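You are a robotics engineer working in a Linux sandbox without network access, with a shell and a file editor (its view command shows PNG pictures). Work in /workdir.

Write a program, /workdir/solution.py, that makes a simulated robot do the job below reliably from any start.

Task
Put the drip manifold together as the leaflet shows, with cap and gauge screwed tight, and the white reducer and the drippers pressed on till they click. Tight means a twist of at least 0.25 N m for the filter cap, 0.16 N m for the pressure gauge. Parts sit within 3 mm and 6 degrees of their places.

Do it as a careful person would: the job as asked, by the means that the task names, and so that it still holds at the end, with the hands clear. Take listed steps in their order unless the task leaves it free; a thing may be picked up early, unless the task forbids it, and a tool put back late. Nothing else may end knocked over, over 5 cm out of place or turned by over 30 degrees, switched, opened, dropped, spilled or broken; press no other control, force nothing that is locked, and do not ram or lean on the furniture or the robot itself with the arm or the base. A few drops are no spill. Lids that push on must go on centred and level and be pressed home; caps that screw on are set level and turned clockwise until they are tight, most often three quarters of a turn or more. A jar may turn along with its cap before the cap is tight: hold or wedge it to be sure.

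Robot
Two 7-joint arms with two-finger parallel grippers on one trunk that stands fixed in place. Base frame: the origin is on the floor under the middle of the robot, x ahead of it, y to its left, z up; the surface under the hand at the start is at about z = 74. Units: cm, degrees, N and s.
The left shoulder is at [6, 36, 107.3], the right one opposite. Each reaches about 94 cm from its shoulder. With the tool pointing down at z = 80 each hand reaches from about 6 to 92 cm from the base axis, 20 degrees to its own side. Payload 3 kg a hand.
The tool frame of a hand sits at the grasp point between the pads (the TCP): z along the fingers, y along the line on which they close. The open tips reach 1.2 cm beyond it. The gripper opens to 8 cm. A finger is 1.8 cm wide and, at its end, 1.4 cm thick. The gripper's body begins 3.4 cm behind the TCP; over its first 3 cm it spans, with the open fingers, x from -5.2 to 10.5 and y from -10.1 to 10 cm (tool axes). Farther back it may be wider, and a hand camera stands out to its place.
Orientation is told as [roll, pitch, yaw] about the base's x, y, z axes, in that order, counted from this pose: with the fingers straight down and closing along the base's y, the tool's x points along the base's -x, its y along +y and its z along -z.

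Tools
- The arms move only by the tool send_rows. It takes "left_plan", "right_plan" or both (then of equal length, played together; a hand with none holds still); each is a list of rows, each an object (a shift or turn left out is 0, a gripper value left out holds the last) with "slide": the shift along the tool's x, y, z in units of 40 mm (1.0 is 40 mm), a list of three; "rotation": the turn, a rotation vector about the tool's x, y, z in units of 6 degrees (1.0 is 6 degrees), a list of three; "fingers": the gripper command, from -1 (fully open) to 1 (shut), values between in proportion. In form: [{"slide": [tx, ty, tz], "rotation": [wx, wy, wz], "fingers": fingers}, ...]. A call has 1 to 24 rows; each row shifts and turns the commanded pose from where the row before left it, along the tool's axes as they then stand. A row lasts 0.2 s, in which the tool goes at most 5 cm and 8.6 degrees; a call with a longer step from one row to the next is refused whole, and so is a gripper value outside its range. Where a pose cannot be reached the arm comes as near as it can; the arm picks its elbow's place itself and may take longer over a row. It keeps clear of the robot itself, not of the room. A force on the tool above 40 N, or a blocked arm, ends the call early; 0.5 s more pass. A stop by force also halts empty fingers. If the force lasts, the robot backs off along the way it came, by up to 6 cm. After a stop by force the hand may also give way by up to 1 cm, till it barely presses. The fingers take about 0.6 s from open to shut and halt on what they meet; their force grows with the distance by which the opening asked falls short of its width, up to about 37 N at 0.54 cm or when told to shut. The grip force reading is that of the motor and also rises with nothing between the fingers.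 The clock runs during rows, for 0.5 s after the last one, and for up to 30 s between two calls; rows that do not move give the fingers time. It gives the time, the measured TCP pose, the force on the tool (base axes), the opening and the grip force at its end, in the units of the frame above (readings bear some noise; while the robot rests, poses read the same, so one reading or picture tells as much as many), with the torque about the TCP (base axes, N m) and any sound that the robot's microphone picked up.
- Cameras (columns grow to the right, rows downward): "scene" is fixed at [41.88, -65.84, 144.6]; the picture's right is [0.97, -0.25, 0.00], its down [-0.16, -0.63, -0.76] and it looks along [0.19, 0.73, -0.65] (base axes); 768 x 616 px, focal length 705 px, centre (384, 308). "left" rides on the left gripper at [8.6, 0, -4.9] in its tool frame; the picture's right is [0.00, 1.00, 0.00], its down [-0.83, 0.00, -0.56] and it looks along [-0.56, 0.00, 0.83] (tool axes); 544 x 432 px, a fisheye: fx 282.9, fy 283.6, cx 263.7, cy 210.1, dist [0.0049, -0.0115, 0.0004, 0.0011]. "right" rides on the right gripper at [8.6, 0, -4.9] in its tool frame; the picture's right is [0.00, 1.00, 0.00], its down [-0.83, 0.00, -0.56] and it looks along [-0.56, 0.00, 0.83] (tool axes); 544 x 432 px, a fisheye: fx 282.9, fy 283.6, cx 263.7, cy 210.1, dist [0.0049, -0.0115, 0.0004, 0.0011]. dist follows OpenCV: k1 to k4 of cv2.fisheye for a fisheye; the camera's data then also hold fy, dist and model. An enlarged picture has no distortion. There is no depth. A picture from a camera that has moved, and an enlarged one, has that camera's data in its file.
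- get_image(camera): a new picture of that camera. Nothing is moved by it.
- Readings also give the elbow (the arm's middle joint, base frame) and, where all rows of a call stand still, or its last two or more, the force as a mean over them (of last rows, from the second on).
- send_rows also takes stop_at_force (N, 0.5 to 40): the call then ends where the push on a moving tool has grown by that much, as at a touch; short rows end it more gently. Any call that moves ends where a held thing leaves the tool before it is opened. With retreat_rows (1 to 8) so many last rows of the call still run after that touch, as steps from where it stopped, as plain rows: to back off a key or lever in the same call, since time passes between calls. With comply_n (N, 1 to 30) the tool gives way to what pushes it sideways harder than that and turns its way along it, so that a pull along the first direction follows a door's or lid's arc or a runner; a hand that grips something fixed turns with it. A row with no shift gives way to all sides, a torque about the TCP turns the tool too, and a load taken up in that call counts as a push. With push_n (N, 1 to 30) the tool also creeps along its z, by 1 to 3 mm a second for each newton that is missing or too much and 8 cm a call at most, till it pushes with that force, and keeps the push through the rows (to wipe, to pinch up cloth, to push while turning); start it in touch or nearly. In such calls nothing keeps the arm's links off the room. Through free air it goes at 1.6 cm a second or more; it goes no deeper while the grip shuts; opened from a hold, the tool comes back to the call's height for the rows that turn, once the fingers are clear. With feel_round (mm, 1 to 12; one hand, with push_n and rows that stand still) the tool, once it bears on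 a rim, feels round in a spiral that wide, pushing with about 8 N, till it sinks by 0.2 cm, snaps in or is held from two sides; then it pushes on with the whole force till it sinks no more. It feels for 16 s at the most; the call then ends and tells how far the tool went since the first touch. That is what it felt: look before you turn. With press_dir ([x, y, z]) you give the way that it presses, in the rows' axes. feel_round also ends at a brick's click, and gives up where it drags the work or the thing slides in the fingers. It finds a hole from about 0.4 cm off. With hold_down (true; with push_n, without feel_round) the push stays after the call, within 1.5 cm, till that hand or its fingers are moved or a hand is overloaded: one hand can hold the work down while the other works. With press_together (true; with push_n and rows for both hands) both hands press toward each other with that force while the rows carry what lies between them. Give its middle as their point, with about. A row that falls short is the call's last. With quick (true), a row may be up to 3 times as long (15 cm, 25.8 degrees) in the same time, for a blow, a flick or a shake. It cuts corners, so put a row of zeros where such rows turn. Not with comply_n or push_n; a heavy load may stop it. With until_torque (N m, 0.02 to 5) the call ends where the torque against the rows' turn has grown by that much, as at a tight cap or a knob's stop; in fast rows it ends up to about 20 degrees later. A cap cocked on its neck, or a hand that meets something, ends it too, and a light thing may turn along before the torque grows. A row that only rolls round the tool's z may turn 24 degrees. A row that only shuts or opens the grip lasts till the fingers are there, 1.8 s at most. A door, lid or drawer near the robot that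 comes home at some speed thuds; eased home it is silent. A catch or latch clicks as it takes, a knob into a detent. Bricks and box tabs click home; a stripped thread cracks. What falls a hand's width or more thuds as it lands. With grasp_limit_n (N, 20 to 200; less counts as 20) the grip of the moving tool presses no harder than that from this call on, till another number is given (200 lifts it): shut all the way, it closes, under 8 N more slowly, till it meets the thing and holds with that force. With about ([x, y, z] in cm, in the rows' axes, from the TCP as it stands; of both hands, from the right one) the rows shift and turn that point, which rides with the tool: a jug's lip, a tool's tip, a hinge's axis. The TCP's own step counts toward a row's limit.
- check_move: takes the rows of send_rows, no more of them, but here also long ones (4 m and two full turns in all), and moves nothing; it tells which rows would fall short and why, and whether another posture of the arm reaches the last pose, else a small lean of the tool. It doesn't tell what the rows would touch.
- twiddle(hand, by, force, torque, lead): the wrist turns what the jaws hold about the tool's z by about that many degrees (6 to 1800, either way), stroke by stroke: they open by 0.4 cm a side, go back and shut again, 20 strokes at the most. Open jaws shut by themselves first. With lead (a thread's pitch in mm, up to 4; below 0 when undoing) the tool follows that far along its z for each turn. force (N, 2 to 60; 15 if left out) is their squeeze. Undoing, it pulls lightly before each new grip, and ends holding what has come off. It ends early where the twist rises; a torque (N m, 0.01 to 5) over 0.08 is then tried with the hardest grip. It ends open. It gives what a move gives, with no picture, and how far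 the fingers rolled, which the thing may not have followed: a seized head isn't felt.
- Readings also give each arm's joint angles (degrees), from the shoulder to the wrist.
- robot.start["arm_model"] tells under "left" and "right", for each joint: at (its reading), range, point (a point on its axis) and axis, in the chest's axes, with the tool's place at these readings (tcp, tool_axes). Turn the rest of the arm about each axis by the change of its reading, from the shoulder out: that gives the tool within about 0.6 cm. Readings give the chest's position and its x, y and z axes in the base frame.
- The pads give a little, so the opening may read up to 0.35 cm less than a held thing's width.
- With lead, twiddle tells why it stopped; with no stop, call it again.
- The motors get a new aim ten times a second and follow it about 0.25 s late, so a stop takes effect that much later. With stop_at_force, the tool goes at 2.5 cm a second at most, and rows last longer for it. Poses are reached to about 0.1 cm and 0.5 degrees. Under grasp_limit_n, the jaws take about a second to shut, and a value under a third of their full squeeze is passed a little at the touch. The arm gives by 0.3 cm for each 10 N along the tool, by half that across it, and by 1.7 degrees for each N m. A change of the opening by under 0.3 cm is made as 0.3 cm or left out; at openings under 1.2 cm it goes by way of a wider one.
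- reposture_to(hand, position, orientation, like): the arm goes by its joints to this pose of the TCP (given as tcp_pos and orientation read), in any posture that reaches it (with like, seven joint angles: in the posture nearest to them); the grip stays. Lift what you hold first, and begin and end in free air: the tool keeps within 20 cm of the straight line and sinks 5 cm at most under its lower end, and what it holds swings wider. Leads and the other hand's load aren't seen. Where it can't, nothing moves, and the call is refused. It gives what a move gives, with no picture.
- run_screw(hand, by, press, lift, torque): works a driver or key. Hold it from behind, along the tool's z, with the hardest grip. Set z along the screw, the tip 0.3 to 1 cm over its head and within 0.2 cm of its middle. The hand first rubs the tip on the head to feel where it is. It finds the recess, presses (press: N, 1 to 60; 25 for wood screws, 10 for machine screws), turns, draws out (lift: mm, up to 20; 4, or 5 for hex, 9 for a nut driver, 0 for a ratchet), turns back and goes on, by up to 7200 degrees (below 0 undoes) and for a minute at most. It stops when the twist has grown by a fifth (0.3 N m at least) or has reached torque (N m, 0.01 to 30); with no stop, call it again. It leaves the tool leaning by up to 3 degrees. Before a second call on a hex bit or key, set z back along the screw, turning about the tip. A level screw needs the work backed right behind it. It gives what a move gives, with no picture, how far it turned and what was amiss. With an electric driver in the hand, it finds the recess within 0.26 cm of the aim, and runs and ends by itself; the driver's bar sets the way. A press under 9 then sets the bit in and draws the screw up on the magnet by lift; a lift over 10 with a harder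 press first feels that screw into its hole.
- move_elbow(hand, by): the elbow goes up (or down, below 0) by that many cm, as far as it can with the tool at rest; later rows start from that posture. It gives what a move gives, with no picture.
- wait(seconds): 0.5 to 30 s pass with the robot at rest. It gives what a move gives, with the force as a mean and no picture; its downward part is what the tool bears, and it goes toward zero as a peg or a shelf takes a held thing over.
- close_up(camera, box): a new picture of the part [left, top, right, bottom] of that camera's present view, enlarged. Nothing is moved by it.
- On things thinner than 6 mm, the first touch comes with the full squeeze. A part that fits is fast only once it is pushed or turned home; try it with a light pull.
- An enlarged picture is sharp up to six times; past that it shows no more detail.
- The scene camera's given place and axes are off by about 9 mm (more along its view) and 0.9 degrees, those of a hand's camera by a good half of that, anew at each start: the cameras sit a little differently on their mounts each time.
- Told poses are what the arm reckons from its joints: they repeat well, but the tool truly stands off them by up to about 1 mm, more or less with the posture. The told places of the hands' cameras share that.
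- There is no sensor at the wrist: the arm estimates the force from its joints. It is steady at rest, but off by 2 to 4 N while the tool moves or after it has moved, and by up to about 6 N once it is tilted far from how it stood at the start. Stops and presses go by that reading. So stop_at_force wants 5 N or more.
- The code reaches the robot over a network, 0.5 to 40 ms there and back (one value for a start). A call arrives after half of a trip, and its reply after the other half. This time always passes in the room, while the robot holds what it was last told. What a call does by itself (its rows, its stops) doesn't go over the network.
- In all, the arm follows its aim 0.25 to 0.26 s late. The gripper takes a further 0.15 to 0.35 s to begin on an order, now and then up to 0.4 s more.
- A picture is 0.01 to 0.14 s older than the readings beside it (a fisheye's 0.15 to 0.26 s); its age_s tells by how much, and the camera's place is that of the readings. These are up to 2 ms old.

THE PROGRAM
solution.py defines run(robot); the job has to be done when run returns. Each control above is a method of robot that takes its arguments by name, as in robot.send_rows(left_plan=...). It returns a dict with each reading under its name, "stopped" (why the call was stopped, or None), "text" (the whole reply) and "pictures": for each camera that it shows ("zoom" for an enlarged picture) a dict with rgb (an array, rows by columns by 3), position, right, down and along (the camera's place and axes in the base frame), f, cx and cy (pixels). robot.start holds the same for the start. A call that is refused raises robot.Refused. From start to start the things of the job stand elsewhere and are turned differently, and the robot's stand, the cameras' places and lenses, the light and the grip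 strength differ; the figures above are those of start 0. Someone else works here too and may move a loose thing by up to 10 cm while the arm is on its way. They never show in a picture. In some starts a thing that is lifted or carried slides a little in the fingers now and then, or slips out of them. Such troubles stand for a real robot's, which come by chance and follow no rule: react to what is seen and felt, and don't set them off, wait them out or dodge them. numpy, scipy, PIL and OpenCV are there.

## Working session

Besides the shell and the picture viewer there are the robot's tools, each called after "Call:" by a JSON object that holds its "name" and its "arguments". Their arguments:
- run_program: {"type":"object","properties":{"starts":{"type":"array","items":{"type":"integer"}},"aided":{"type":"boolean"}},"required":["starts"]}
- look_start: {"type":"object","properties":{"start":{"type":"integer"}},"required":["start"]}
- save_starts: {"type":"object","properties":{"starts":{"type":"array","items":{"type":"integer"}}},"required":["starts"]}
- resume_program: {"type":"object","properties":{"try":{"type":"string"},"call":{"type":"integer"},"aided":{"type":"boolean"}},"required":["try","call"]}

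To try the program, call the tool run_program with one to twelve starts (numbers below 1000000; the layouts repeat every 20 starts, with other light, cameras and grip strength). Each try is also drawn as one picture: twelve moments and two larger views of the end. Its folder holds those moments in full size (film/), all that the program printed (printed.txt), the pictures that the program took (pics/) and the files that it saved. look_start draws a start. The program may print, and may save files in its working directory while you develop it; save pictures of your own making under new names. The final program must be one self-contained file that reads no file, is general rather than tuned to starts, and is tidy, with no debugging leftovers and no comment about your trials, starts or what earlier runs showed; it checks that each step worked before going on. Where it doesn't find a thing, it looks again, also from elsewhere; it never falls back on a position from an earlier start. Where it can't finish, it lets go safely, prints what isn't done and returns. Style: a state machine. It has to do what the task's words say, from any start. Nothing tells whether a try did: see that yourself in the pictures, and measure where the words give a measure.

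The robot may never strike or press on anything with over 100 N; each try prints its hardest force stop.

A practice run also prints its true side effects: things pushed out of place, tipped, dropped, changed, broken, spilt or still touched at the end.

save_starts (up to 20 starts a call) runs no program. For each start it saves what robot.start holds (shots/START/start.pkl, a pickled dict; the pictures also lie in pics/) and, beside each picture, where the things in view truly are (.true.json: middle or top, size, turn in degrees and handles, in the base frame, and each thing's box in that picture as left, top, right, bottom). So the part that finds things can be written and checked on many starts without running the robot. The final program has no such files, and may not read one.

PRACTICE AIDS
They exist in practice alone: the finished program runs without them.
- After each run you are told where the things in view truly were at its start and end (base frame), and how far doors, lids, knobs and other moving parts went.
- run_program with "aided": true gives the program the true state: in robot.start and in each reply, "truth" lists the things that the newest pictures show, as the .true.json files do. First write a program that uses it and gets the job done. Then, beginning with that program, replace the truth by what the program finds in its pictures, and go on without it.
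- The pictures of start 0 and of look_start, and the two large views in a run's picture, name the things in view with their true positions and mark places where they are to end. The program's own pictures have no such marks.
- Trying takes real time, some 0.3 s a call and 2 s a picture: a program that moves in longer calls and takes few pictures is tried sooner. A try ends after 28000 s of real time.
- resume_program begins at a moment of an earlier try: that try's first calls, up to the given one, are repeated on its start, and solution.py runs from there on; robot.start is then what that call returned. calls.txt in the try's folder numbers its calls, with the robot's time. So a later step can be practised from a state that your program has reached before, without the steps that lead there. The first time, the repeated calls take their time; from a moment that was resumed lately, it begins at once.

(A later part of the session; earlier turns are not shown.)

```bash
cd /workdir && cat src/30_rig.py src/60_plan.py
```

```text
# ---------------------------------------------------------------- the robot

TABLE = 74.0
TABLE_COLOUR = np.array([108.0, 123.0, 114.0])
FINGERTIP = 1.2
EMPTY = 0.25
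ARM_SPAN = 71.9
WRIST = (0, 0, -20.7)
CAMERA = Frame((8.6, 0, -4.86), turn(EY, -34.2) @ turn(EZ, 90))
HAND_BODY = [((-2.2, -10.3, -6.5), (2.2, 10.3, -3.4)), ((-3.1, -10.3, -11.3), (3.1, 10.3, -6.5)),
             ((-5.3, -1.8, -8.4), (-2.2, 1.8, -4.3)), ((7.4, -1.4, -8.8), (11.2, 1.4, -5.1)),
             ((3.1, -0.7, -10.5), (7.4, 0.7, -7.0)), ((-4.8, -9.5, -16.0), (4.8, 9.5, -11.3)),
             ((-5.5, -5.5, -26.0), (5.5, 5.5, -16.0))]
FINGER = [((-0.6, 0.0, 0.9), (0.6, 1.45, FINGERTIP)), ((-0.9, 0.0, -0.65), (0.9, 1.45, 0.9)),
          ((-1.0, 0.7, -1.7), (1.0, 2.1, -0.65)), ((-1.05, 1.2, -3.4), (1.05, 2.65, -1.7))]


def finger_spans(width):
    return [((low[0], side * (width / 2 + low[1]), low[2]), (high[0], side * (width / 2 + high[1]), high[2]))
            for side in (1, -1) for low, high in FINGER]


def skin(spans, pitch):
    """Points all over the faces of boxes."""
    points = []
    for low, high in spans:
        ticks = [np.linspace(a, b, math.ceil(abs(b - a) / pitch) + 1) for a, b in zip(low, high)]
        grid = np.stack(np.meshgrid(*ticks, indexing="ij"), -1).reshape(-1, 3)
        points.append(grid[(np.isclose(grid, low) | np.isclose(grid, high)).any(1)])
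    return np.vstack(points)


BODY_SKIN = np.vstack([skin(HAND_BODY[:1] + HAND_BODY[2:4], 0.9), skin(HAND_BODY[1:2] + HAND_BODY[4:], 2.0)])


@functools.lru_cache(maxsize=None)
def finger_skin(width):
    return skin(finger_spans(width), 0.45)


def hand_solids(pose, width, pad=0.0):
    return [Box(pose, np.minimum(a, b) - pad, np.maximum(a, b) + pad) for a, b in finger_spans(width) + HAND_BODY]


def hand_room(pose, width, solids, load=(), ample=3.0):
    """How far a hand, and the points of its load, stay from the solids; its body wants 0.3 cm more."""
    fingers, body = pose(finger_skin(round(width, 1))), pose(BODY_SKIN)
    if fingers[:, 2].min() < TABLE + 0.04:
        return -1.0
    gap = room(fingers, solids, min(ample, body[:, 2].min() - TABLE - 0.3))
    gap = room(pose(load), solids, gap) if len(load) else gap
    return room(body, solids, gap + 0.3) - 0.3


def gap_between(a, b):
    return np.linalg.norm(a.p - b.p), math.degrees(Rotation.from_matrix(a.R.T @ b.R).magnitude())


def blend(a, b, t):
    return Frame(a.p + t * (b.p - a.p), a.R @ spin(t * Rotation.from_matrix(a.R.T @ b.R).as_rotvec(degrees=True)))


def facing(target, yaw, tilt, distance):
    """The tool pose whose camera looks at the target."""
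    axes = aim(yaw, tilt)
    return Frame(target - axes @ CAMERA((0, 0, distance)), axes)


def row_for(step, width=None):
    rotation = Rotation.from_matrix(step.R).as_rotvec(degrees=True)
    row = {"slide": np.round(step.p / 4, 5).tolist(), "rotation": np.round(rotation / 6, 5).tolist()}
    return row if width is None else dict(row, fingers=float(np.clip(1 - width / 4, -1, 1)))


class Trouble(Exception):
    """A step did not go as planned."""


class Hand:
    """One arm: where it is (pose), where it was told to be (order), and what it holds (load, at held)."""

    def __init__(self, name, side):
        self.name, self.side, self.other = name, side, None
        self.shoulder = np.array([6.0, 36.0 * side, 107.3])
        self.park = Frame((63, 50 * side, 98), aim())
        self.mount, self.gain, self.manifold = CAMERA, np.ones(3), None
        self.pose = self.order = Frame()
        self.width, self.force, self.moment, self.joints = 8.0, np.zeros(3), np.zeros(3), np.zeros(7)
        self.load, self.held, self.mishaps = None, None, []

    def bearing(self, point):
        return heading(point - self.shoulder)

    def twist(self, pose):
        """The tool's turn about its own z, counted from the middle of what the wrist allows."""
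        forearm = unit(pose(WRIST) - self.shoulder) - 0.35 * EZ
        return wrap(heading(-forearm @ pose.R) + 45 * self.side)

    def yaw(self, pose):
        """The tool's yaw, counted on past a half turn as the wrist winds."""
        rough = self.twist(pose) + self.bearing(pose.p) - 45 * self.side
        return rough + wrap(tool_yaw(pose) - rough)

    def slack(self, pose):
        """By how many cm the arm could stretch farther at this pose."""
        way = pose(WRIST) - self.shoulder
        along = way @ pose.axis
        return ARM_SPAN - math.hypot(along, math.sqrt(max(way @ way - along ** 2, 0)) - 8.8)

    def overreach(self, pose, slack=0.8):
        """How far the pose lies outside of what the arm can do, on its own side of the other arm."""
        spare = self.slack(pose)
        return max(0, slack - spare, spare - 47, (abs(self.twist(pose)) - 146) / 10, -24 - self.side * pose.p[1])

    def reaches(self, pose, slack=0.8):
        return not self.overreach(pose, slack)

    def strain(self, pose):
        """A cost for poses near the arm's limits, and near those at which something went wrong."""
        gaps = [gap_between(pose, other) for other in self.mishaps if np.linalg.norm(pose.p - other.p) < 5]
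        return (0.7 * max(0, 4 - self.slack(pose)) + 0.1 * max(0, abs(self.twist(pose)) - 115)
                + sum(8 * max(0, 1 - shift / 5) * max(0, 1 - degrees / 40) for shift, degrees in gaps))

    def solids(self, pad=0.0):
        return hand_solids(self.pose, self.width, pad)

    def load_skin(self):
        return self.held(self.load.kind.skin) if self.load else ()

    def path(self, start, goal, step=4.5, sweep=7.5):
        """Poses from start to goal, easing in and out; the wrist turns the way that it is free to."""
        leans = [Rotation.from_matrix(swing(-EZ, f.axis)).as_rotvec(degrees=True) for f in (start, goal)]
        yaws = [self.yaw(f) for f in (start, goal)]
        degrees = math.hypot(np.linalg.norm(leans[1] - leans[0]), yaws[1] - yaws[0])
        count = max(np.linalg.norm(goal.p - start.p) / step, degrees / sweep)
        speeds = np.ones(max(1, math.ceil(count)))
        if count > 1.5:
            speeds = np.r_[0.3, 0.7, speeds[1:], 0.6, 0.2]
        return [Frame(start.p + t * (goal.p - start.p),
                      spin(leans[0] + t * (leans[1] - leans[0])) @ aim(yaws[0] + t * (yaws[1] - yaws[0])))
                for t in np.cumsum(speeds) / speeds.sum()]

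    def through(self, goals, step=4.5, sweep=7.5):
        poses = [self.order]
        for goal in goals:
            poses += self.path(poses[-1], goal, step, sweep)
        return poses[1:]


class Rig:
    """The two arms and their cameras."""

    def __init__(self, robot):
        self.robot = robot
        self.left, self.right = Hand("left", 1), Hand("right", -1)
        self.hands = (self.left, self.right)
        self.left.other, self.right.other = self.right, self.left
        self.sounds = ""
        self.read(robot.start)
        for hand in self.hands:
            hand.order = hand.pose

    def read(self, reply):
        for hand in self.hands:
            axes = Rotation.from_euler("xyz", reply[hand.name + "_orientation"], degrees=True).as_matrix()
            hand.pose = Frame(reply[hand.name + "_tcp_pos"], axes @ FINGERS_DOWN)
            hand.width = reply[hand.name + "_grip_width"]
            hand.force = np.array(reply[hand.name + "_force"])
            hand.moment = np.array(reply[hand.name + "_moment"])
            hand.joints = np.array(reply[hand.name + "_joint angles"])
        self.sounds += str(reply.get("heard") or "")
        return reply.get("stopped")

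    def send(self, paths, free=True, width=None, **options):
        """Lead one hand or both through poses, and the fingers to a width; gives why they were stopped, or None.

        In free air the readings correct what is known of the order; in touch the arm gives, and they don't.
        """
        length, stopped = max(map(len, paths.values())), None
        for first in range(0, length, 24):
            plans = {}
            for hand, poses in paths.items():
                rows = plans[hand.name + "_plan"] = []
                for i in range(first, min(first + 24, length)):
                    pose = poses[min(i, len(poses) - 1)]
                    rows.append(row_for(hand.order.inverse() @ pose, width))
                    hand.order = pose
            stopped = self.read(self.robot.send_rows(**plans, **options))
            if stopped or free and any(gap_between(hand.order, hand.pose)[0] > 1.0 for hand in paths):
                break
        for hand in paths:
            shift, degrees = gap_between(hand.order, hand.pose)
            if stopped or free:
                hand.order = blend(hand.order, hand.pose, 1.0 if stopped or shift > 0.15 or degrees > 0.8 else 0.5)
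        return stopped

    def move(self, hand, *goals, step=4.5, width=None):
        """Go through free air, and make sure that the hand got there with its load."""
        for _ in range(2):
            stopped = self.send({hand: hand.through(goals, step) + [goals[-1]] * 2}, width=width)
            shift, degrees = gap_between(hand.pose, goals[-1])
            log('move', hand, stopped or '', 'OFF %.2f %.1f' % (shift, degrees) if shift > 0.15 or degrees > 0.8 else '')  #DEV
            self.check_load(hand)
            if shift < 0.3 and degrees < 2:
                return
            if shift > 2 or degrees > 10:
                break
            goals = goals[-1:]
        hand.mishaps.append(goals[-1])
        raise Trouble(stopped or "the %s arm fell short" % hand.name)

    def feel(self, hand, goal, force=6, step=0.45):
        """Go to the goal, or to a touch that a second try confirms; gives how far the hand stayed short."""
        short = math.inf
        for _ in range(4):
            before = short
            stopped = self.send({hand: hand.through([goal], step) + [goal]}, free=False, stop_at_force=force)
            short = gap_between(hand.pose, goal)[0]
            log('feel', hand, 'short %.2f' % short, (stopped or '')[:70])  #DEV
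            self.check_load(hand)
            if not stopped or short < 0.12 or before - short < 0.08:
                break
        return short

    def check_load(self, hand):
        if hand.load and hand.width < EMPTY:
            raise Trouble("the %s slipped out of the fingers" % hand.load.kind.name)

    def grip(self, hand, width, **options):
        self.read(self.robot.send_rows(**{hand.name + "_plan": [row_for(Frame(), width)]}, **options))
        log('grip %.1f' % width, hand)  #DEV

    def shut(self, hand, force=20):
        self.grip(hand, 0, grasp_limit_n=force)

    def release(self, hand, width):
        """Take the strain off the arm, and open."""
        self.send({hand: [hand.pose]}, free=False)
        hand.load = None
        self.grip(hand, width)
        hand.order = hand.pose

    def untwist(self, hand):
        """Bring the shoulder's joints, which can wind up against each other, back to the middle."""
        if max(abs(hand.joints[[0, 2, 4]])) > 60 or hand.joints[1] < 0:
            try:
                self.read(self.robot.reposture_to(hand=hand.name, position=hand.park.p.tolist(), orientation=[0, 0, 0],
                                                  like=[-14, 14, 0, 109, 0, 57, -14]))
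                log('untwist', hand)  #DEV
            except self.robot.Refused as refusal:
                print("the arm stays as it is:", refusal)
            hand.order = hand.pose

    def wait(self, seconds):
        self.read(self.robot.wait(seconds=seconds))

    def view(self, hand, picture, screens=()):
        own = hand.solids(0.08)[:2 * len(FINGER)]
        return View(picture, hand, [*own, *hand.other.solids(0.1), *screens])

    def look(self, hand, screens=()):
        return self.view(hand, self.robot.get_image(camera=hand.name)["pictures"][hand.name], screens)

    def zoom(self, hand, points, screens=()):
        """An enlarged picture that holds the points."""
        lens = View(self.robot.start["pictures"][hand.name], hand)
        uv = lens.project(points)
        low, high = np.clip(uv.min(0) - 4, 0, lens.size - 30), np.clip(uv.max(0) + 4, 30, lens.size)
        reply = self.robot.close_up(camera=hand.name, box=[*map(float, low), *map(float, high)])
        return self.view(hand, reply["pictures"]["zoom"], screens)


# ---------------------------------------------------------------- the leaflet's steps, and planning

State = enum.Enum("State", "SURVEY CALIBRATE MAP SEARCH CHOOSE LOOK PICK SET_DOWN HAND_OVER BRING "
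                           "LET_GO LAY TAMP SCREW UNSCREW PRESS CHECK REGRIP RECOVER FINISH DONE")

# place: of the fitted part's middle, in the manifold's frame; entry and touch: the heights above it at which
# the part is still free and at which it first bears; then: the state that fastens it; torque: what is tight.
Step = namedtuple("Step", "kind place entry touch then torque", defaults=[0.0])
STEPS = [Step(FILTER, (0, HOUSING_Y, 7.0), 4.6, 0.0, State.LET_GO),
         Step(SEAL, (0, HOUSING_Y, 6.65), 4.6, 3.7, State.LAY),
         Step(CAP, (0, HOUSING_Y, 8.8), 3.6, 0.6, State.SCREW, 0.25),
         Step(GAUGE, (0, STUD_Y, 7.0), 1.6, 0.6, State.SCREW, 0.16),
         Step(REDUCER, (0, NIPPLE_Y, 8.5), 2.5, 0.17, State.PRESS),
         *(Step(kind, SOCKETS[socket] + 0.65 * EZ, 1.9, 0.2, State.PRESS) for kind, socket in
           ((RED, 0), (RED, 4), (GREEN, 2), (GREEN, 3), (YELLOW, 1), (YELLOW, 5)))]

HOVER = 3.5
HOLD_TILTS = (0, -8, -16, -24, 8, 16, 24)
MEETING = (48.0, 0.0)
SEAL_WALL = 2.15
GOOD_GRASP, IMPOSSIBLE = 5.0, 60.0
DICE = np.random.default_rng(0)
Seat = namedtuple("Seat", "cost hand tilt yaws")
Grasp = namedtuple("Grasp", "cost hand part pose width span then seat x", defaults=[None, None])


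def cheapest(options, judge):
    """The best of (cost, ...) options; judge gives one with its full cost, which is no lower, or None."""
    best = None
    for option in sorted(options, key=lambda option: option[0]):
        if best and option[0] >= best[0]:
            break
        judged = judge(option)
        if judged and (not best or judged[0] < best[0]):
            best = judged
    return best


def crowding(gap):
    """A cost for having little room."""
    return 1 / min(gap, 0.8) - 1 / 0.8


def usual_hold(kind, tilt):
    """The part's frame in the tool's, when it is held for fitting."""
    if kind is SEAL:
        return Frame((0, SEAL_WALL, kind.grips.hold), aim(0, tilt)).inverse()
    return Frame((0, 0, kind.grips.hold), aim(0, tilt)).inverse()


def tilt_of(held):
    """0 for a part that is held from its outlet end, -90 crosswise, -180 from its inlet end."""
    return (math.degrees(math.atan2(held.axis[0], -held.axis[2])) + 270) % 360 - 270


def seat_pose(hand, step, held, yaw, height):
    """The tool pose that holds the part upright, this high above its place."""
    axes = swing(aim(yaw) @ held.axis, EZ) @ aim(yaw)
    return Frame(hand.manifold(step.place) + height * EZ - axes @ held.p, axes)


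def open_width(kind):
< truncated lines 335-348 >
...40, -141, -10):
        low, high = (seat_pose(hand, step, held, yaw, height) for height in (lowest, step.entry + 1))
        if hand.reaches(low) and hand.reaches(high):
            gap = hand_room(low, open_width(step.kind), solids, ample=0.8)
            if gap > 0.1:
                costs[yaw] = hand.strain(low) + crowding(gap) + abs(yaw - middle - 30 * hand.side) / 150
    tilt = tilt_of(held)
    if step.then is State.SCREW:
        good = [yaw for yaw in costs if costs[yaw] < 5]
        runs = [[yaw for _, yaw in run] for _, run in
                itertools.groupby(enumerate(good), lambda item: round(item[1] - middle + 10 * item[0]))]
        seats = [Seat(abs(tilt) / 4 + np.mean([costs[yaw] for yaw in run]) + 30 / len(run), hand, tilt, run)
                 for run in runs if len(run) > 4]
    else:
        seats = [Seat(abs(tilt) / 4 + cost, hand, tilt, [yaw]) for yaw, cost in costs.items()]
    return min(seats, key=lambda seat: seat.cost, default=None)


def plan_seats(hands, step, solids):
    seats = [plan_seat(hand, step, usual_hold(step.kind, tilt), solids) for hand in hands for tilt in HOLD_TILTS]
    return [seat for seat in seats if seat]


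def plan_tamping(hand, step, yaw, solids):
    """A pose of the hand on the seated seal, the fingers closing as nearly as can be along this yaw, or None."""
    options = []
    for tilt, flip, swerve in itertools.product(HOLD_TILTS, (90, -90), (0, 15, -15, 30, -30, 50, -50, 75, -75)):
        pose = Frame(hand.manifold(step.place), aim(yaw + flip + swerve, tilt)).slid((0, 0, -FINGERTIP))
        if hand.reaches(pose) and hand.reaches(pose.moved(HOVER * EZ)) and hand_room(pose, 6.6, solids) > 0.2:
            options.append((abs(tilt) / 4 + abs(swerve) / 10 + hand.strain(pose), pose))
    return min(options, key=lambda option: option[0], default=(0, None))[1]


def on_post(part):
    return part.kind is SEAL and part.frame.p[2] > TABLE + 1.9 and abs(part.frame.axis[2]) > 0.97


def fitting_grasps(part, seat):
    """For a part that stands: the hand that fits it takes it as it will hold it there."""
    if part.frame.axis[2] > 0.97 and not on_post(part):
        hold = usual_hold(part.kind, seat.tilt).inverse()
        for yaw in range(0, 360, 15):
            pose = Frame(part.frame.p, swing(EZ, part.frame.axis) @ turn(EZ, yaw)) @ hold
            yield Grasp(seat.cost, seat.hand, part, pose, 0, 0, State.BRING, seat)


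def passing_grasps(part, seat):
    """For a part that lies or stands on its head: the other hand takes it by its inlet end."""
    axis = part.frame.axis
    if part.kind is SEAL or axis[2] > 0.4:
        return
    yaws = range(0, 360, 15) if axis[2] < -0.97 else [heading(axis)]
    for yaw, tilt in itertools.product(yaws, (0, 15, 30, 42) if axis[2] < -0.4 else (0, -12, 12)):
        pose = Frame(part.frame((0, 0, part.kind.grips.handle)), aim(yaw, tilt))
        opening = -seat.tilt - tilt_of(pose.inverse() @ part.frame)
        if opening > 83:
            cost = seat.cost + abs(tilt) / (15 if axis[2] < -0.4 else 5) + abs(opening - 90) / 20
            yield Grasp(cost, seat.hand.other, part, pose, 0, 0, State.HAND_OVER, seat)


def seal_grasps(part, hand):
    """To move the seal: across it while it is on its post, else by its wall."""
    up = swing(EZ, part.frame.axis * np.sign(part.frame.axis[2]))
    for yaw in range(0, 360, 15):
        out = up @ turn(EZ, yaw) @ EY
        ways = [(0, (0, 0, SEAL.grips.hold), aim(yaw))] if on_post(part) else [
            (abs(tilt) / 8 + 8 * max(0, -out[2]), SEAL_WALL * out + SEAL.grips.hold * EZ, aim(yaw + flip, tilt))
            for flip in (0, 180) for tilt in (0, -15, 15, -28)]
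        for cost, offset, axes in ways:
            yield Grasp(cost, hand, part, Frame(part.frame.p + offset, axes), 0, 0, State.SET_DOWN)


def straddle(part, pose):
    """The pose shifted so that the part is midway between the fingers, and the part's width there."""
    q = pose.local(part.frame(part.kind.skin))
    between = q[(abs(q[:, 0]) < 0.95) & (q[:, 2] < 2.5), 1]
    if not len(between):
        return pose, 0.0
    return pose.slid((0, (between.max() + between.min()) / 2, 0)), np.ptp(between)


def off_ground(part, pose, width, clear):
    """The pose drawn back till the fingertips clear what the part rests on."""
    ground = part.frame(part.kind.skin)[:, 2].min()
    ground = ground if ground > TABLE + 0.6 and not on_post(part) else TABLE
    back = max(0, ground + clear - pose(finger_skin(round(width, 1)))[:, 2].min()) / -pose.axis[2]
    return pose.slid((0, 0, -back))


def judge_grasp(grasp, solids):
    """The grasp with its opening and its full cost; None if it can't be made."""
    hand, part, pose = grasp.hand, grasp.part, grasp.pose
    if hand.overreach(pose) or hand.overreach(pose.moved(HOVER * EZ)):
        return None
    if part.kind is SEAL and not on_post(part):
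        span, widths, clear = 0.6, (1.6, 1.25), 0.05
    else:
        (pose, span), clear, solids = straddle(part, pose), 0.14, solids + part.solids()
        widths = [width for width in span + np.array([2.0, 1.3, 0.85, 0.6]) if 1.2 < width < 8]
    judged = []
    for width in widths:
        raised = off_ground(part, pose, width, clear)
        gap = hand_room(raised, width, solids, ample=0.8)
        if gap > 0.1:
            cost = grasp.cost + crowding(gap) + hand.strain(raised) - 0.05 * (width - widths[0])
            judged.append(grasp._replace(cost=cost, pose=raised, width=width, span=span))
    return min(judged, key=lambda grasp: grasp.cost, default=None)


def free_grasp(hand, part, solids, x):
    """Any hold that serves to move the part; its cost is over IMPOSSIBLE if it can't be made.

    x holds the tool's yaw, tilt and lean, its shifts along its x, y and z, and the opening to spare.
    """
    yaw, tilt, lean, along, aside, back, spare = x
    kind, standing = part.kind, abs(part.frame.axis[2]) > 0.97
    ends = part.frame(np.outer(kind.ends, EZ))
    spot = ends[ends[:, 2].argmax()] - 0.8 * EZ if standing else part.frame((0, 0, kind.grips.waist))
    pose, span = straddle(part, Frame(spot + turn(EZ, yaw) @ (along, 0, 0), aim(yaw, tilt, lean)))
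    width = float(np.clip(span + spare + 2 * abs(aside), 1.25, 8))
    pose = off_ground(part, pose.slid((0, aside, -back)), width, 0.14)
    axis = pose.local(np.linspace(*ends, 30))
    edge = abs(axis[:, 0]).min()
    depth = axis[abs(axis[:, 0]) < edge + 0.4, 2].min() + 0.6 * standing
    skew = math.degrees(math.asin(min(1, abs(part.frame.axis @ pose.R[:, 1]))))
    gap = hand_room(pose, width, solids + part.solids(), ample=0.8)
    for closing in (span, (span + width) / 2):
        gap = room(pose(finger_skin(round(closing, 1))), solids, gap)
    cost = (np.interp(skew, (0, 25, 45, 65, 90), (0, 2.5, 5, 5, 2)) + abs(tilt) / 10 + abs(lean) / 4 + abs(along)
            + 1.5 * abs(aside) + 6 * edge + 6 * max(0, depth - 0.5) + crowding(max(gap, 0.1)) + hand.strain(pose))
    excess = np.maximum(0, [4 * (0.1 - gap), 4 * (edge - 0.45), 4 * (depth - 1.15), 0.3 - span,
                            span + 2 * abs(aside) + 0.3 - width, hand.overreach(pose, 0.6)]).sum()
    cost = IMPOSSIBLE + 100 * excess + cost / 10 if excess else cost
    return Grasp(cost, hand, part, pose, width, span, State.SET_DOWN, x=x)


def plan_move(hands, part, solids, former=None):
    """The best grasp by which to move the part, or None: a plain one or the former one, else one searched for."""
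    if part.kind is SEAL:
        return cheapest([grasp for hand in hands for grasp in seal_grasps(part, hand)],
                        lambda grasp: judge_grasp(grasp, solids))
    solids = [solid for solid in solids if solid.distance(part.frame.p) < 20]
    slacks = {hand: hand.slack(Frame(part.frame.p, aim())) for hand in hands}
    hands = [hand for hand in hands if slacks[hand] > min(2, max(slacks.values()) - 3)]
    tried = [free_grasp(hand, part, solids, (yaw, 0, 0, 0, 0, 0, spare)) for hand in hands
             for yaw in heading(part.frame.axis) + np.arange(0, 360, 15) for spare in (1.4, 0.7)]
    enough = GOOD_GRASP
    if former and former.x is not None:
        tried.append(free_grasp(former.hand, part, solids, former.x))
        enough = max(enough, former.cost + 2)
    best = min(tried, key=lambda grasp: grasp.cost)
    for sector, fair in ((120, 13), (30, 21), (20, IMPOSSIBLE)):
        for hand, twist in itertools.product(hands, range(-195, 165, sector)):
            if best.cost < enough:
                return best
            yaw = hand.bearing(part.frame.p) - 45 * hand.side + twist
            bounds = [(yaw, yaw + sector), (-30, 55), (-22, 22), (-2.3, 2.3), (-3, 3), (0, 1), (0.5, 2)]
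            x = differential_evolution(lambda x: free_grasp(hand, part, solids, x).cost, bounds, popsize=7,
                                       maxiter=36, seed=DICE, polish=False, tol=0, recombination=0.9).x
            best = min(best, free_grasp(hand, part, solids, x), key=lambda grasp: grasp.cost)
        enough = max(enough, fair)
    return best if best.cost < IMPOSSIBLE else None


def plan_grasp(hands, parts, seats, bench, detour, former=None):
    """The best way to take one of the parts toward a seat: straight, passed on, or, at a cost, moved first."""
    solids = {part: bench.solids(part) for part in parts}
    options = [grasp for part in parts for seat in seats
               for grasp in (*fitting_grasps(part, seat), *passing_grasps(part, seat)) if grasp.hand in hands]
    direct = cheapest(options, lambda grasp: judge_grasp(grasp, solids[grasp.part]))
    detour += min((seat.cost for seat in seats), default=0)
    if direct and direct.cost < detour:
        return direct
    moved = min(filter(None, (plan_move(hands, part, solids[part], former) for part in parts)),
                key=lambda grasp: grasp.cost, default=None)
    return direct if not moved or direct and direct.cost < moved.cost + detour else moved


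def plan_set_down(hand, axes, width, solids, picker):
    """A pose that sets the load down in the open, turned so that the picker, and best both hands, can take it."""
    kind, held = hand.load.kind, hand.held
    axis = axes @ held.axis
    rise = math.degrees(math.asin(np.clip(axis[2], -1, 1)))
    rises = [rest.rise for rest in kind.rests + kind.tumbles] + [-90] * (kind in (SEAL, FILTER))
    rise = min(rises, key=lambda other: abs(other - rise))
    rested = Frame(R=swing(axis, turn(EZ, heading(axis)) @ turn(EY, -rise) @ EX) @ axes)
    lying = abs(rise) < 80

    def judge(option):
        cost, spot, share, yaw = option
        level = turn(EZ, yaw - heading(axis)) @ blend(Frame(R=axes), rested, share).R
        depth = min((hand.load_skin() @ level.T)[:, 2].min(), (finger_skin(round(width, 1)) @ level.T)[:, 2].min() - 0.08)
        pose = Frame((*(spot - level @ held.p)[:2], TABLE - depth), level)
        if hand.reaches(pose, 3) and hand_room(pose, width, solids) > 0.5:
            for taker in (hand, hand.other):
                taken = Frame(spot, aim(yaw if lying else taker.bearing(spot)))
                cost += (20 if taker is picker else 2) * (taker.strain(taken) > 1 or not taker.reaches(taken))
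            return cost + hand.strain(pose) + gap_between(Frame(R=level), Frame(R=hand.pose.R))[1] / 200, pose

    spots = level_grid((53, 0), (9, 30), 3.0, TABLE + 1).reshape(-1, 3)
    gaps = np.min([solid.distance(spots) for solid in solids], axis=0)
    costs = 2 * np.maximum(0, 10 - gaps) + np.linalg.norm(spots - hand.pose.p, axis=1) / 12
    costs += np.maximum(0, abs(spots[:, 1] - (10 * picker.side if picker else 0)) - 16) / 3
    options = [(costs[i] + 20 * (1 - share) + lying * abs(yaw) / 60, spots[i], share, yaw)
               for i in np.argsort(costs)[:10] if gaps[i] > 4.5
               for share in (1, 0.75, 0.5, 0.25, 0) for yaw in range(-180, 180, 15)]
    best = cheapest(options, judge)


def plan_meeting(giver, tilt, solids):
    """The giver's pose and the taker's axes for passing the load on, the two hands in a V."""
    kind = giver.load.kind
    half = -(tilt + tilt_of(giver.held)) / 2
    axes = aim(90 * giver.side, -half)
    for z in np.arange(TABLE + 7, TABLE + 30):
        pose = Frame((*MEETING, z), aim(-90 * giver.side, -half))
        taking = Frame((pose @ giver.held)((0, 0, kind.grips.hold)), axes)
        if min(hand_room(pose, 6.0, solids, giver.load_skin()), hand_room(taking, 6.0, solids)) > 1.5:
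            break
    return pose, axes


def plan_route(hand, goal, width, solids):
    """Poses that lead clear of the solids to the goal, no higher than need be; None if there is no way."""
    start, load = hand.order, hand.load_skin()
    need = min(1.2, min(hand_room(pose, width, solids, load) for pose in (start, goal)) - 0.1)

    def lifted(pose, z, back):
        via = Frame((*pose.p[:2], max(z, pose.p[2])), pose.R)
        inward = unit((hand.shoulder - pose.p) * (1, 1, 0))
        via = via.moved(back * inward)
        return via.moved(inward * np.clip(min(2.0, hand.slack(pose)) - hand.slack(via), 0, 10) * 1.1)

    low = min(start.p[2], goal.p[2])
    ways = [(rise + 1.5 * back + 3 * early, rise, back, early) for rise in (0, 2, 4, 6, 9, 12, 16, 22, 28)
            for back in (0, 6, 14) for early in range(3 if back else 1)]
    for _, rise, back, early in sorted(ways):
        z = low + rise
        vias = [lifted(start, z, 0), lifted(start, z, back), lifted(goal, z, back), lifted(goal, z, 0), goal]
        vias = vias[:3] + vias[4:] if early == 1 else vias[1:] if early == 2 else vias
        goals = []
        for via in vias:
            if max(gap_between(via, goals[-1] if goals else start)) > 0.3 or via is goal:
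                goals.append(via)
        poses = hand.through(goals, 1.5, 7.5)
        if all(hand.reaches(pose, 0.3) or max(gap_between(pose, start)) < 8 for pose in poses[::2]):
            if all(hand_room(pose, width, solids, load, 1.3) > need for pose in poses):
                return goals
    return None


def plan_viewpoints(hand, target, points, solids, yaw=None):
    """Poses from which the hand's camera sees the points best, from different sides."""
    bearing, scored = hand.bearing(target), []
    for swerve, tilt, distance in itertools.product(range(-120, 121, 30), (15, 32, 0, -15), (20, 25, 31)):
        pose = facing(target, bearing + swerve, tilt, distance)
        if hand.reaches(pose, 2) and pose.p[2] > TABLE + 9:
            hidden = 1 - in_sight(pose(hand.mount.p), points, solids).mean()
            turning = abs(wrap(bearing + swerve - (bearing if yaw is None else yaw)))
            scored.append((12 * hidden + abs(tilt - 15) / 20 + distance / 8 + turning / 120 + hand.strain(pose), pose))
    chosen = []
    for _, pose in sorted(scored, key=lambda item: item[0]):
        eye = pose(CAMERA.p)
        if all(np.linalg.norm(eye - other(CAMERA.p)) > 9 for other in chosen) and hand_room(pose, 8.0, solids) > 2:
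            chosen.append(pose)
            yield pose
```

```bash
cd /workdir && sed -n 298,322p src/70_job.py; echo ------; sed -n 58,80p src/60_plan.py; echo -----; cat mock.py; cat build.py
```

```text
        part.frame = hand.pose @ hand.held
        self.rig.release(hand, width)
        self.bench.loose.append(part)
        if part.kind is self.step.kind:
            self.progress.moves += 1
            self.progress.setbacks += 0.5
        self.rig.move(hand, hand.pose.moved((HOVER + 1) * EZ), step=1.5)
        return State.CHOOSE

    def see_load(self, hand):
        """Look how the part lies in the fingers by now."""
        kind = hand.load.kind
        view = self.rig.zoom(hand, kind.box(hand.pose @ hand.held, 1.0))
        support, held = find_in_hand(kind, hand.held, view)
        shift, degrees = np.linalg.norm(held.p - hand.held.p), angle_between(held.axis, hand.held.axis)
        log('in hand %.2f' % support, held.p - hand.held.p, 'turn %.1f' % degrees, held.p, held.axis)  #DEV
        if support > 0.4:
            hand.held = blend(hand.held, held, 1.0 if shift > 0.2 or degrees > 3 else 0.5)

    def hand_over(self):
        """The other hand takes the part along its axis."""
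        rig, giver, taker = self.rig, self.hand, self.hand.other
        part, kind, hold = giver.load, giver.load.kind, usual_hold(giver.load.kind, self.seat.tilt)
        meeting, axes = plan_meeting(giver, self.seat.tilt, self.bench.solids())
        self.travel(giver, meeting)
------
    axes = swing(aim(yaw) @ held.axis, EZ) @ aim(yaw)
    return Frame(hand.manifold(step.place) + height * EZ - axes @ held.p, axes)


def open_width(kind):
    """An opening that frees a fitted part."""
    return 1.6 if kind is SEAL else 2 * max(r for r, low, high in kind.drums if high > kind.grips.hold - 1.2) + 0.8


def holds_for_fitting(hand, kind):
    return -0.45 < hand.width - (open_width(kind) - 0.8) < 0.3


def plan_seat(hand, step, held, solids):
    """The yaw at which the hand can fit the part; for screwing, the longest clockwise run of yaws."""
    middle = hand.bearing(hand.manifold(step.place)) - 45 * hand.side
    lowest = step.entry if step.then is State.LAY else 0.0
    costs = {}
    for yaw in middle + np.arange(140, -141, -10):
        low, high = (seat_pose(hand, step, held, yaw, height) for height in (lowest, step.entry + 1))
        if hand.reaches(low) and hand.reaches(high):
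            gap = hand_room(low, open_width(step.kind), solids, ample=0.8)
            if gap > 0.1:
-----
"""Kinematic mock: runs the state machine with perception stubbed by the truth. usage: mock.py [-v] [-d p] starts"""
import dev, time, sys, random, traceback
from dev import *
G=dev.__dict__
class Refused(Exception): pass
class Mock:
    Refused=Refused
    def __init__(s,start,drop=0.0,seed=0):
        s.b,s.H=bench_for(start); s.st=pickle.load(open(f'/workdir/shots/{start}/start.pkl','rb')); s.start=s.st
        s.parts=[Part(p.kind,p.frame) for p in s.b.loose]; s.b.loose=s.parts
        s.t=0; s.calls=0; s.pics=0; s.drop=drop; s.rnd=random.Random(seed+start); s.notes=Counter(); s.turned={}; s.done={}
        s.h={}
        for n,sd in (('left',1),('right',-1)):
            h=Hand(n,sd); h.pose=Frame(s.st[n+'_tcp_pos'],Rotation.from_euler('xyz',s.st[n+'_orientation'],degrees=True).as_matrix()@FINGERS_DOWN); s.h[n]=h
        s.h['left'].other,s.h['right'].other=s.h['right'],s.h['left']; s.state=''
    def reply(s,stopped=None,heard=None):
        r=dict(stopped=stopped,heard=heard,time=s.t); s.calls+=1
        for n,h in s.h.items():
            r[n+'_tcp_pos']=h.pose.p.tolist(); r[n+'_orientation']=Rotation.from_matrix(h.pose.R@FINGERS_DOWN.T).as_euler('xyz',degrees=True).tolist()
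            r[n+'_grip_width']=h.width; r[n+'_force']=[0,0,0]; r[n+'_moment']=[0,0,0]; r[n+'_joint angles']=[0,10,0,100,0,50,0]
        return r
    def note(s,x):
        s.notes[s.state+':'+x]+=1; log('   MOCK',x)
    def step_of(s,p):
        for st in STEPS:
            if st.kind is p.kind and np.linalg.norm((p.frame.p-s.b.manifold(st.place))[:2])<0.5 and p.frame.axis[2]>0.9 and p.frame.p[2]-s.b.manifold(st.place)[2]<st.entry+0.3: return st
    def fingers(s,h,w):
        if w<0.1:
            if h.load: return
            best=None
            for p in s.parts:
                q=h.pose.local(p.frame(p.kind.skin)); m=(abs(q[:,0])<0.95)&(q[:,2]<1.2)&(q[:,2]>-2)&(abs(q[:,1])<h.width/2+0.2)
                if m.any() and (best is None or np.ptp(q[m,1])>best[0]): best=(np.ptp(q[m,1]),p,np.ptp(q[m,1]))
            if best:
                _,p,sp=best; h.load=p; h.held=h.pose.inverse()@p.frame; h.width=max(sp,0.63) if p.kind is not SEAL else 2.3 if sp>3 else 0.63
                if p.kind is SEAL and sp>3: h.held.p[2]=1.08
            else: h.width=0
        else:
            p=h.load; h.width=w; h.load=None
            if p and h.other.load is not p:
                st=s.step_of(p)
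                if st:
                    if st.then in (State.LAY,State.LET_GO): p.frame=Frame(s.b.manifold(st.place)); s.done[p]=st
                else: s.settle(p)
    def settle(s,p):
        ax=p.frame.axis; rise=math.degrees(math.asin(np.clip(ax[2],-1,1)))
        rests=[r for r in p.kind.rests+p.kind.tumbles if not (p.kind is SEAL and r.height>1)]
        r=min(rests,key=lambda r:abs(r.rise-rise)); fall=p.frame.p[2]-TABLE-r.height
        if fall>0.6 or abs(r.rise-rise)>12: s.note('%s released %.1f up, %d deg off'%(p.kind.name,fall,abs(r.rise-rise)))
        p.frame=Frame((*p.frame.p[:2],TABLE+r.height),turn(EZ,heading(ax))@turn(EY,90-r.rise))
    def fall(s,h):
        p=h.load; h.load=None; h.width=0; s.note('DROP '+p.kind.name)
        r=s.rnd.choice([r for r in p.kind.rests+p.kind.tumbles if not (p.kind is SEAL and r.height>1)])
        for _ in range(999):
            p.frame=Frame((*(p.frame.p[:2]*0+h.pose.p[:2]+[s.rnd.gauss(0,8),s.rnd.gauss(0,8)]),TABLE+r.height),turn(EZ,s.rnd.uniform(0,360))@turn(EY,90-r.rise))
            if room(p.frame(p.kind.skin),s.b.solids(p))>0.02: break
    def send_rows(s,left_plan=None,right_plan=None,stop_at_force=None,until_torque=None,grasp_limit_n=None):
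        plans={n:p for n,p in (('left',left_plan),('right',right_plan)) if p}; N=len(next(iter(plans.values()))); assert 1<=N<=24
        heard=None; s.t+=0.5
        for i in range(N):
            s.t+=0.2
            for n,pl in plans.items():
                h=s.h[n]; row=pl[i]; d=np.array(row['slide'])*4; w=np.array(row['rotation'])*6
                roll=np.allclose(d,0,atol=1e-3) and np.allclose(w[:2],0,atol=1e-2)
                if np.linalg.norm(d)>5 or np.linalg.norm(w)>(24 if roll else 8.6): raise Refused('row too long %s %s'%(d,w))
                old=h.pose; h.pose=old@Frame(d,spin(w)); moving=np.linalg.norm(d)+np.linalg.norm(w)>1e-3
                if h.slack(h.pose)<-0.1: s.note('out of reach')
                if abs(h.twist(h.pose))>158: s.note('twist')
                p=h.load
                if p and h.other.load is not p and moving:
                    was=p.frame; new=h.pose@h.held; p.frame=new; st=s.step_of(p)
                    if st:
                        home=s.b.manifold(st.place); z=new.p[2]-home[2]
                        if st.then is State.SCREW:
                            T=s.turned.get(p,0)
                            if T or z<st.touch:
                                T=s.turned[p]=T+wrap(tool_yaw(old)-tool_yaw(h.pose)); p.frame=Frame(home+EZ*st.touch*max(0,1-T/1080))
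                                if T>1080:
                                    s.done[p]=st
                                    if until_torque: return s.reply('the torque grew')
                        if st.then is State.PRESS and z<-0.7 and p not in s.done: heard='snap'; s.done[p]=st
                        if p in s.done: p.frame=Frame(home)
                        if stop_at_force and z<st.touch and st.then is not State.LAY and h.pose.p[2]<old.p[2]:
                            h.pose=h.pose.moved((st.touch-z)*EZ); p.frame=h.pose@h.held; return s.reply('force')
                    elif s.drop and h.pose.p[2]>80 and s.rnd.random()<s.drop: s.fall(h); return s.reply('the held thing left','thud')
                if 'fingers' in row and (i==0 and not moving or i==min(3,N-1)):
                    s.fingers(h,(1-row['fingers'])*4); s.t+=1.2*(N==1)
                if moving:
                    mine=h.load; sol=s.b.fixed()+[x for q in s.parts if q is not mine and not (q.kind is SEAL and s.state in('PICK','SET_DOWN','CHECK')) for x in q.solids()]
                    g=hand_room(h.pose,h.width,sol,ample=0.3)
                    if g<-0.05: s.note('hand hits'); log('      gap %.2f'%g,h,[q.kind.name for q in s.parts if q is not mine and hand_room(h.pose,h.width,q.solids())<0])
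                    if mine and not s.step_of(mine) and room(mine.frame(mine.kind.skin),sol,0.3)<-0.1: s.note('load hits')
                    if np.linalg.norm(h.pose.p-h.other.pose.p)<45 and hand_room(h.pose,h.width,h.other.solids(),ample=0.3)<0: s.note('hands hit')
        return s.reply(None,heard)
    def wait(s,seconds): s.t+=seconds; return s.reply()
    def get_image(s,camera): s.pics+=1; return dict(pictures={camera:s.st['pictures'][camera]})
    def close_up(s,camera,box):
        assert box[2]-box[0]>3 and box[3]-box[1]>3,box
        s.pics+=1; return dict(pictures={'zoom':s.st['pictures'][camera]})
def text(a):
    if isinstance(a,Hand): return '%s %s y%.0f w%.2f'%(a.name[0],a.pose.p.round(1),tool_yaw(a.pose),a.width)
    if isinstance(a,Grasp): return '%s %s %s c%.1f %s y%.0f w%.1f span%.1f %s'%(a.part.kind.name,a.then.name,a.hand.name,a.cost,a.pose.p.round(1),tool_yaw(a.pose),a.width,a.span,'seat %s t%.0f c%.1f n%d'%(a.seat.hand.name,a.seat.tilt,a.seat.cost,len(a.seat.yaws)) if a.seat else '')
    return str(a)
def play(start,verbose,drop,seed=0):
    M=Mock(start,drop,seed); line=[]
    def mylog(*a):
        if a[0]=='==': M.state=a[1]
        if a[0]=='planned' and a[1]: g=a[1]; line.append('%s:%s%s%.0f%s'%(g.part.kind.name[:3],g.then.name[0],g.hand.name[0],g.cost,'/t%dn%d'%(round(g.seat.tilt),len(g.seat.yaws)) if g.seat and (abs(g.seat.tilt)>1 or len(g.seat.yaws)>1) else ''))
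        if verbose: print('%.0f'%M.t,*map(text,a))
    G['log']=globals()['log']=mylog
    def pr(*a): line.append('<'+' '.join(map(str,a))+'>'); mylog('PRINT',*a)
    G['print']=pr
    def near(kind,p): return min((q for q in M.parts if kind is None or q.kind is kind),key=lambda q:np.linalg.norm(q.frame.p-p))
    G['find_parts']=lambda kind,fallen,views,fixed,area:[Part(kind,p.frame,0.9) for p in M.parts if p.kind is kind and p not in M.done and not any(h.load is p for h in M.h.values()) and (abs(p.frame.p[:2]-area[0])<area[1]).all() and any(v.shows(p.frame(kind.skin)).mean()>0.5 for v in views)]
    G['locate_resting']=lambda kind,guess,*a:(0.9,near(kind,guess.p).frame)
    G['locate']=lambda shape,guess,*a:(0.9,near(None,guess.p).frame)
    G['find_in_hand']=lambda kind,held,view:(0.9,M.h[view.hand.name].held)
    G['find_on_seat']=lambda kind,home,views:(0.9,near(kind,home.p).frame)
    G['match_sockets']=lambda *a:(0.9,M.b.manifold)
    G['socket_marks']=lambda *a:[0]*6
    G['pad_marks']=lambda *a:[]
    G['solve_mount']=lambda *a:(CAMERA,M.b.manifold,0.01)
    G['colour_gain']=lambda v:np.ones(3)
    Bench.find_slabs=lambda self,views:self.slabs.update(M.b.slabs)
    Bench.refit_rack=lambda self,view:None
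    t=time.time()
    try: Job(M).run()
    except Exception: line.append(traceback.format_exc())
    print(start,'done',len(M.done),'robot %.0f calls %d pics %d cpu %.0f'%(M.t,M.calls,M.pics,time.time()-t),' '.join(line),dict(M.notes),flush=True)
if __name__=='__main__':
    a=sys.argv[1:]; v='-v' in a; a=[x for x in a if x!='-v']; d=0; seed=0
    if '-d' in a: i=a.index('-d'); d=float(a[i+1]); del a[i:i+2]
    if '-s' in a: i=a.index('-s'); seed=int(a[i+1]); del a[i:i+2]
    for s in a: play(int(s),v,d,seed)
# build.py [final] [extra files]: makes solution.py
import sys,glob
src=''.join(open(f).read() for f in sorted(glob.glob('/workdir/src/[0-9]*.py')))
if 'final' in sys.argv[1:]:
    src=''.join(l for l in src.splitlines(True) if not l.rstrip().endswith('#DEV'))
else:
    src+='\n\n'+''.join(open(f).read() for f in sys.argv[1:]+['/workdir/exp/hook.py'])
compile(src,'solution.py','exec'); open('/workdir/solution.py','w').write(src); print(len(src.splitlines()),'lines')
```

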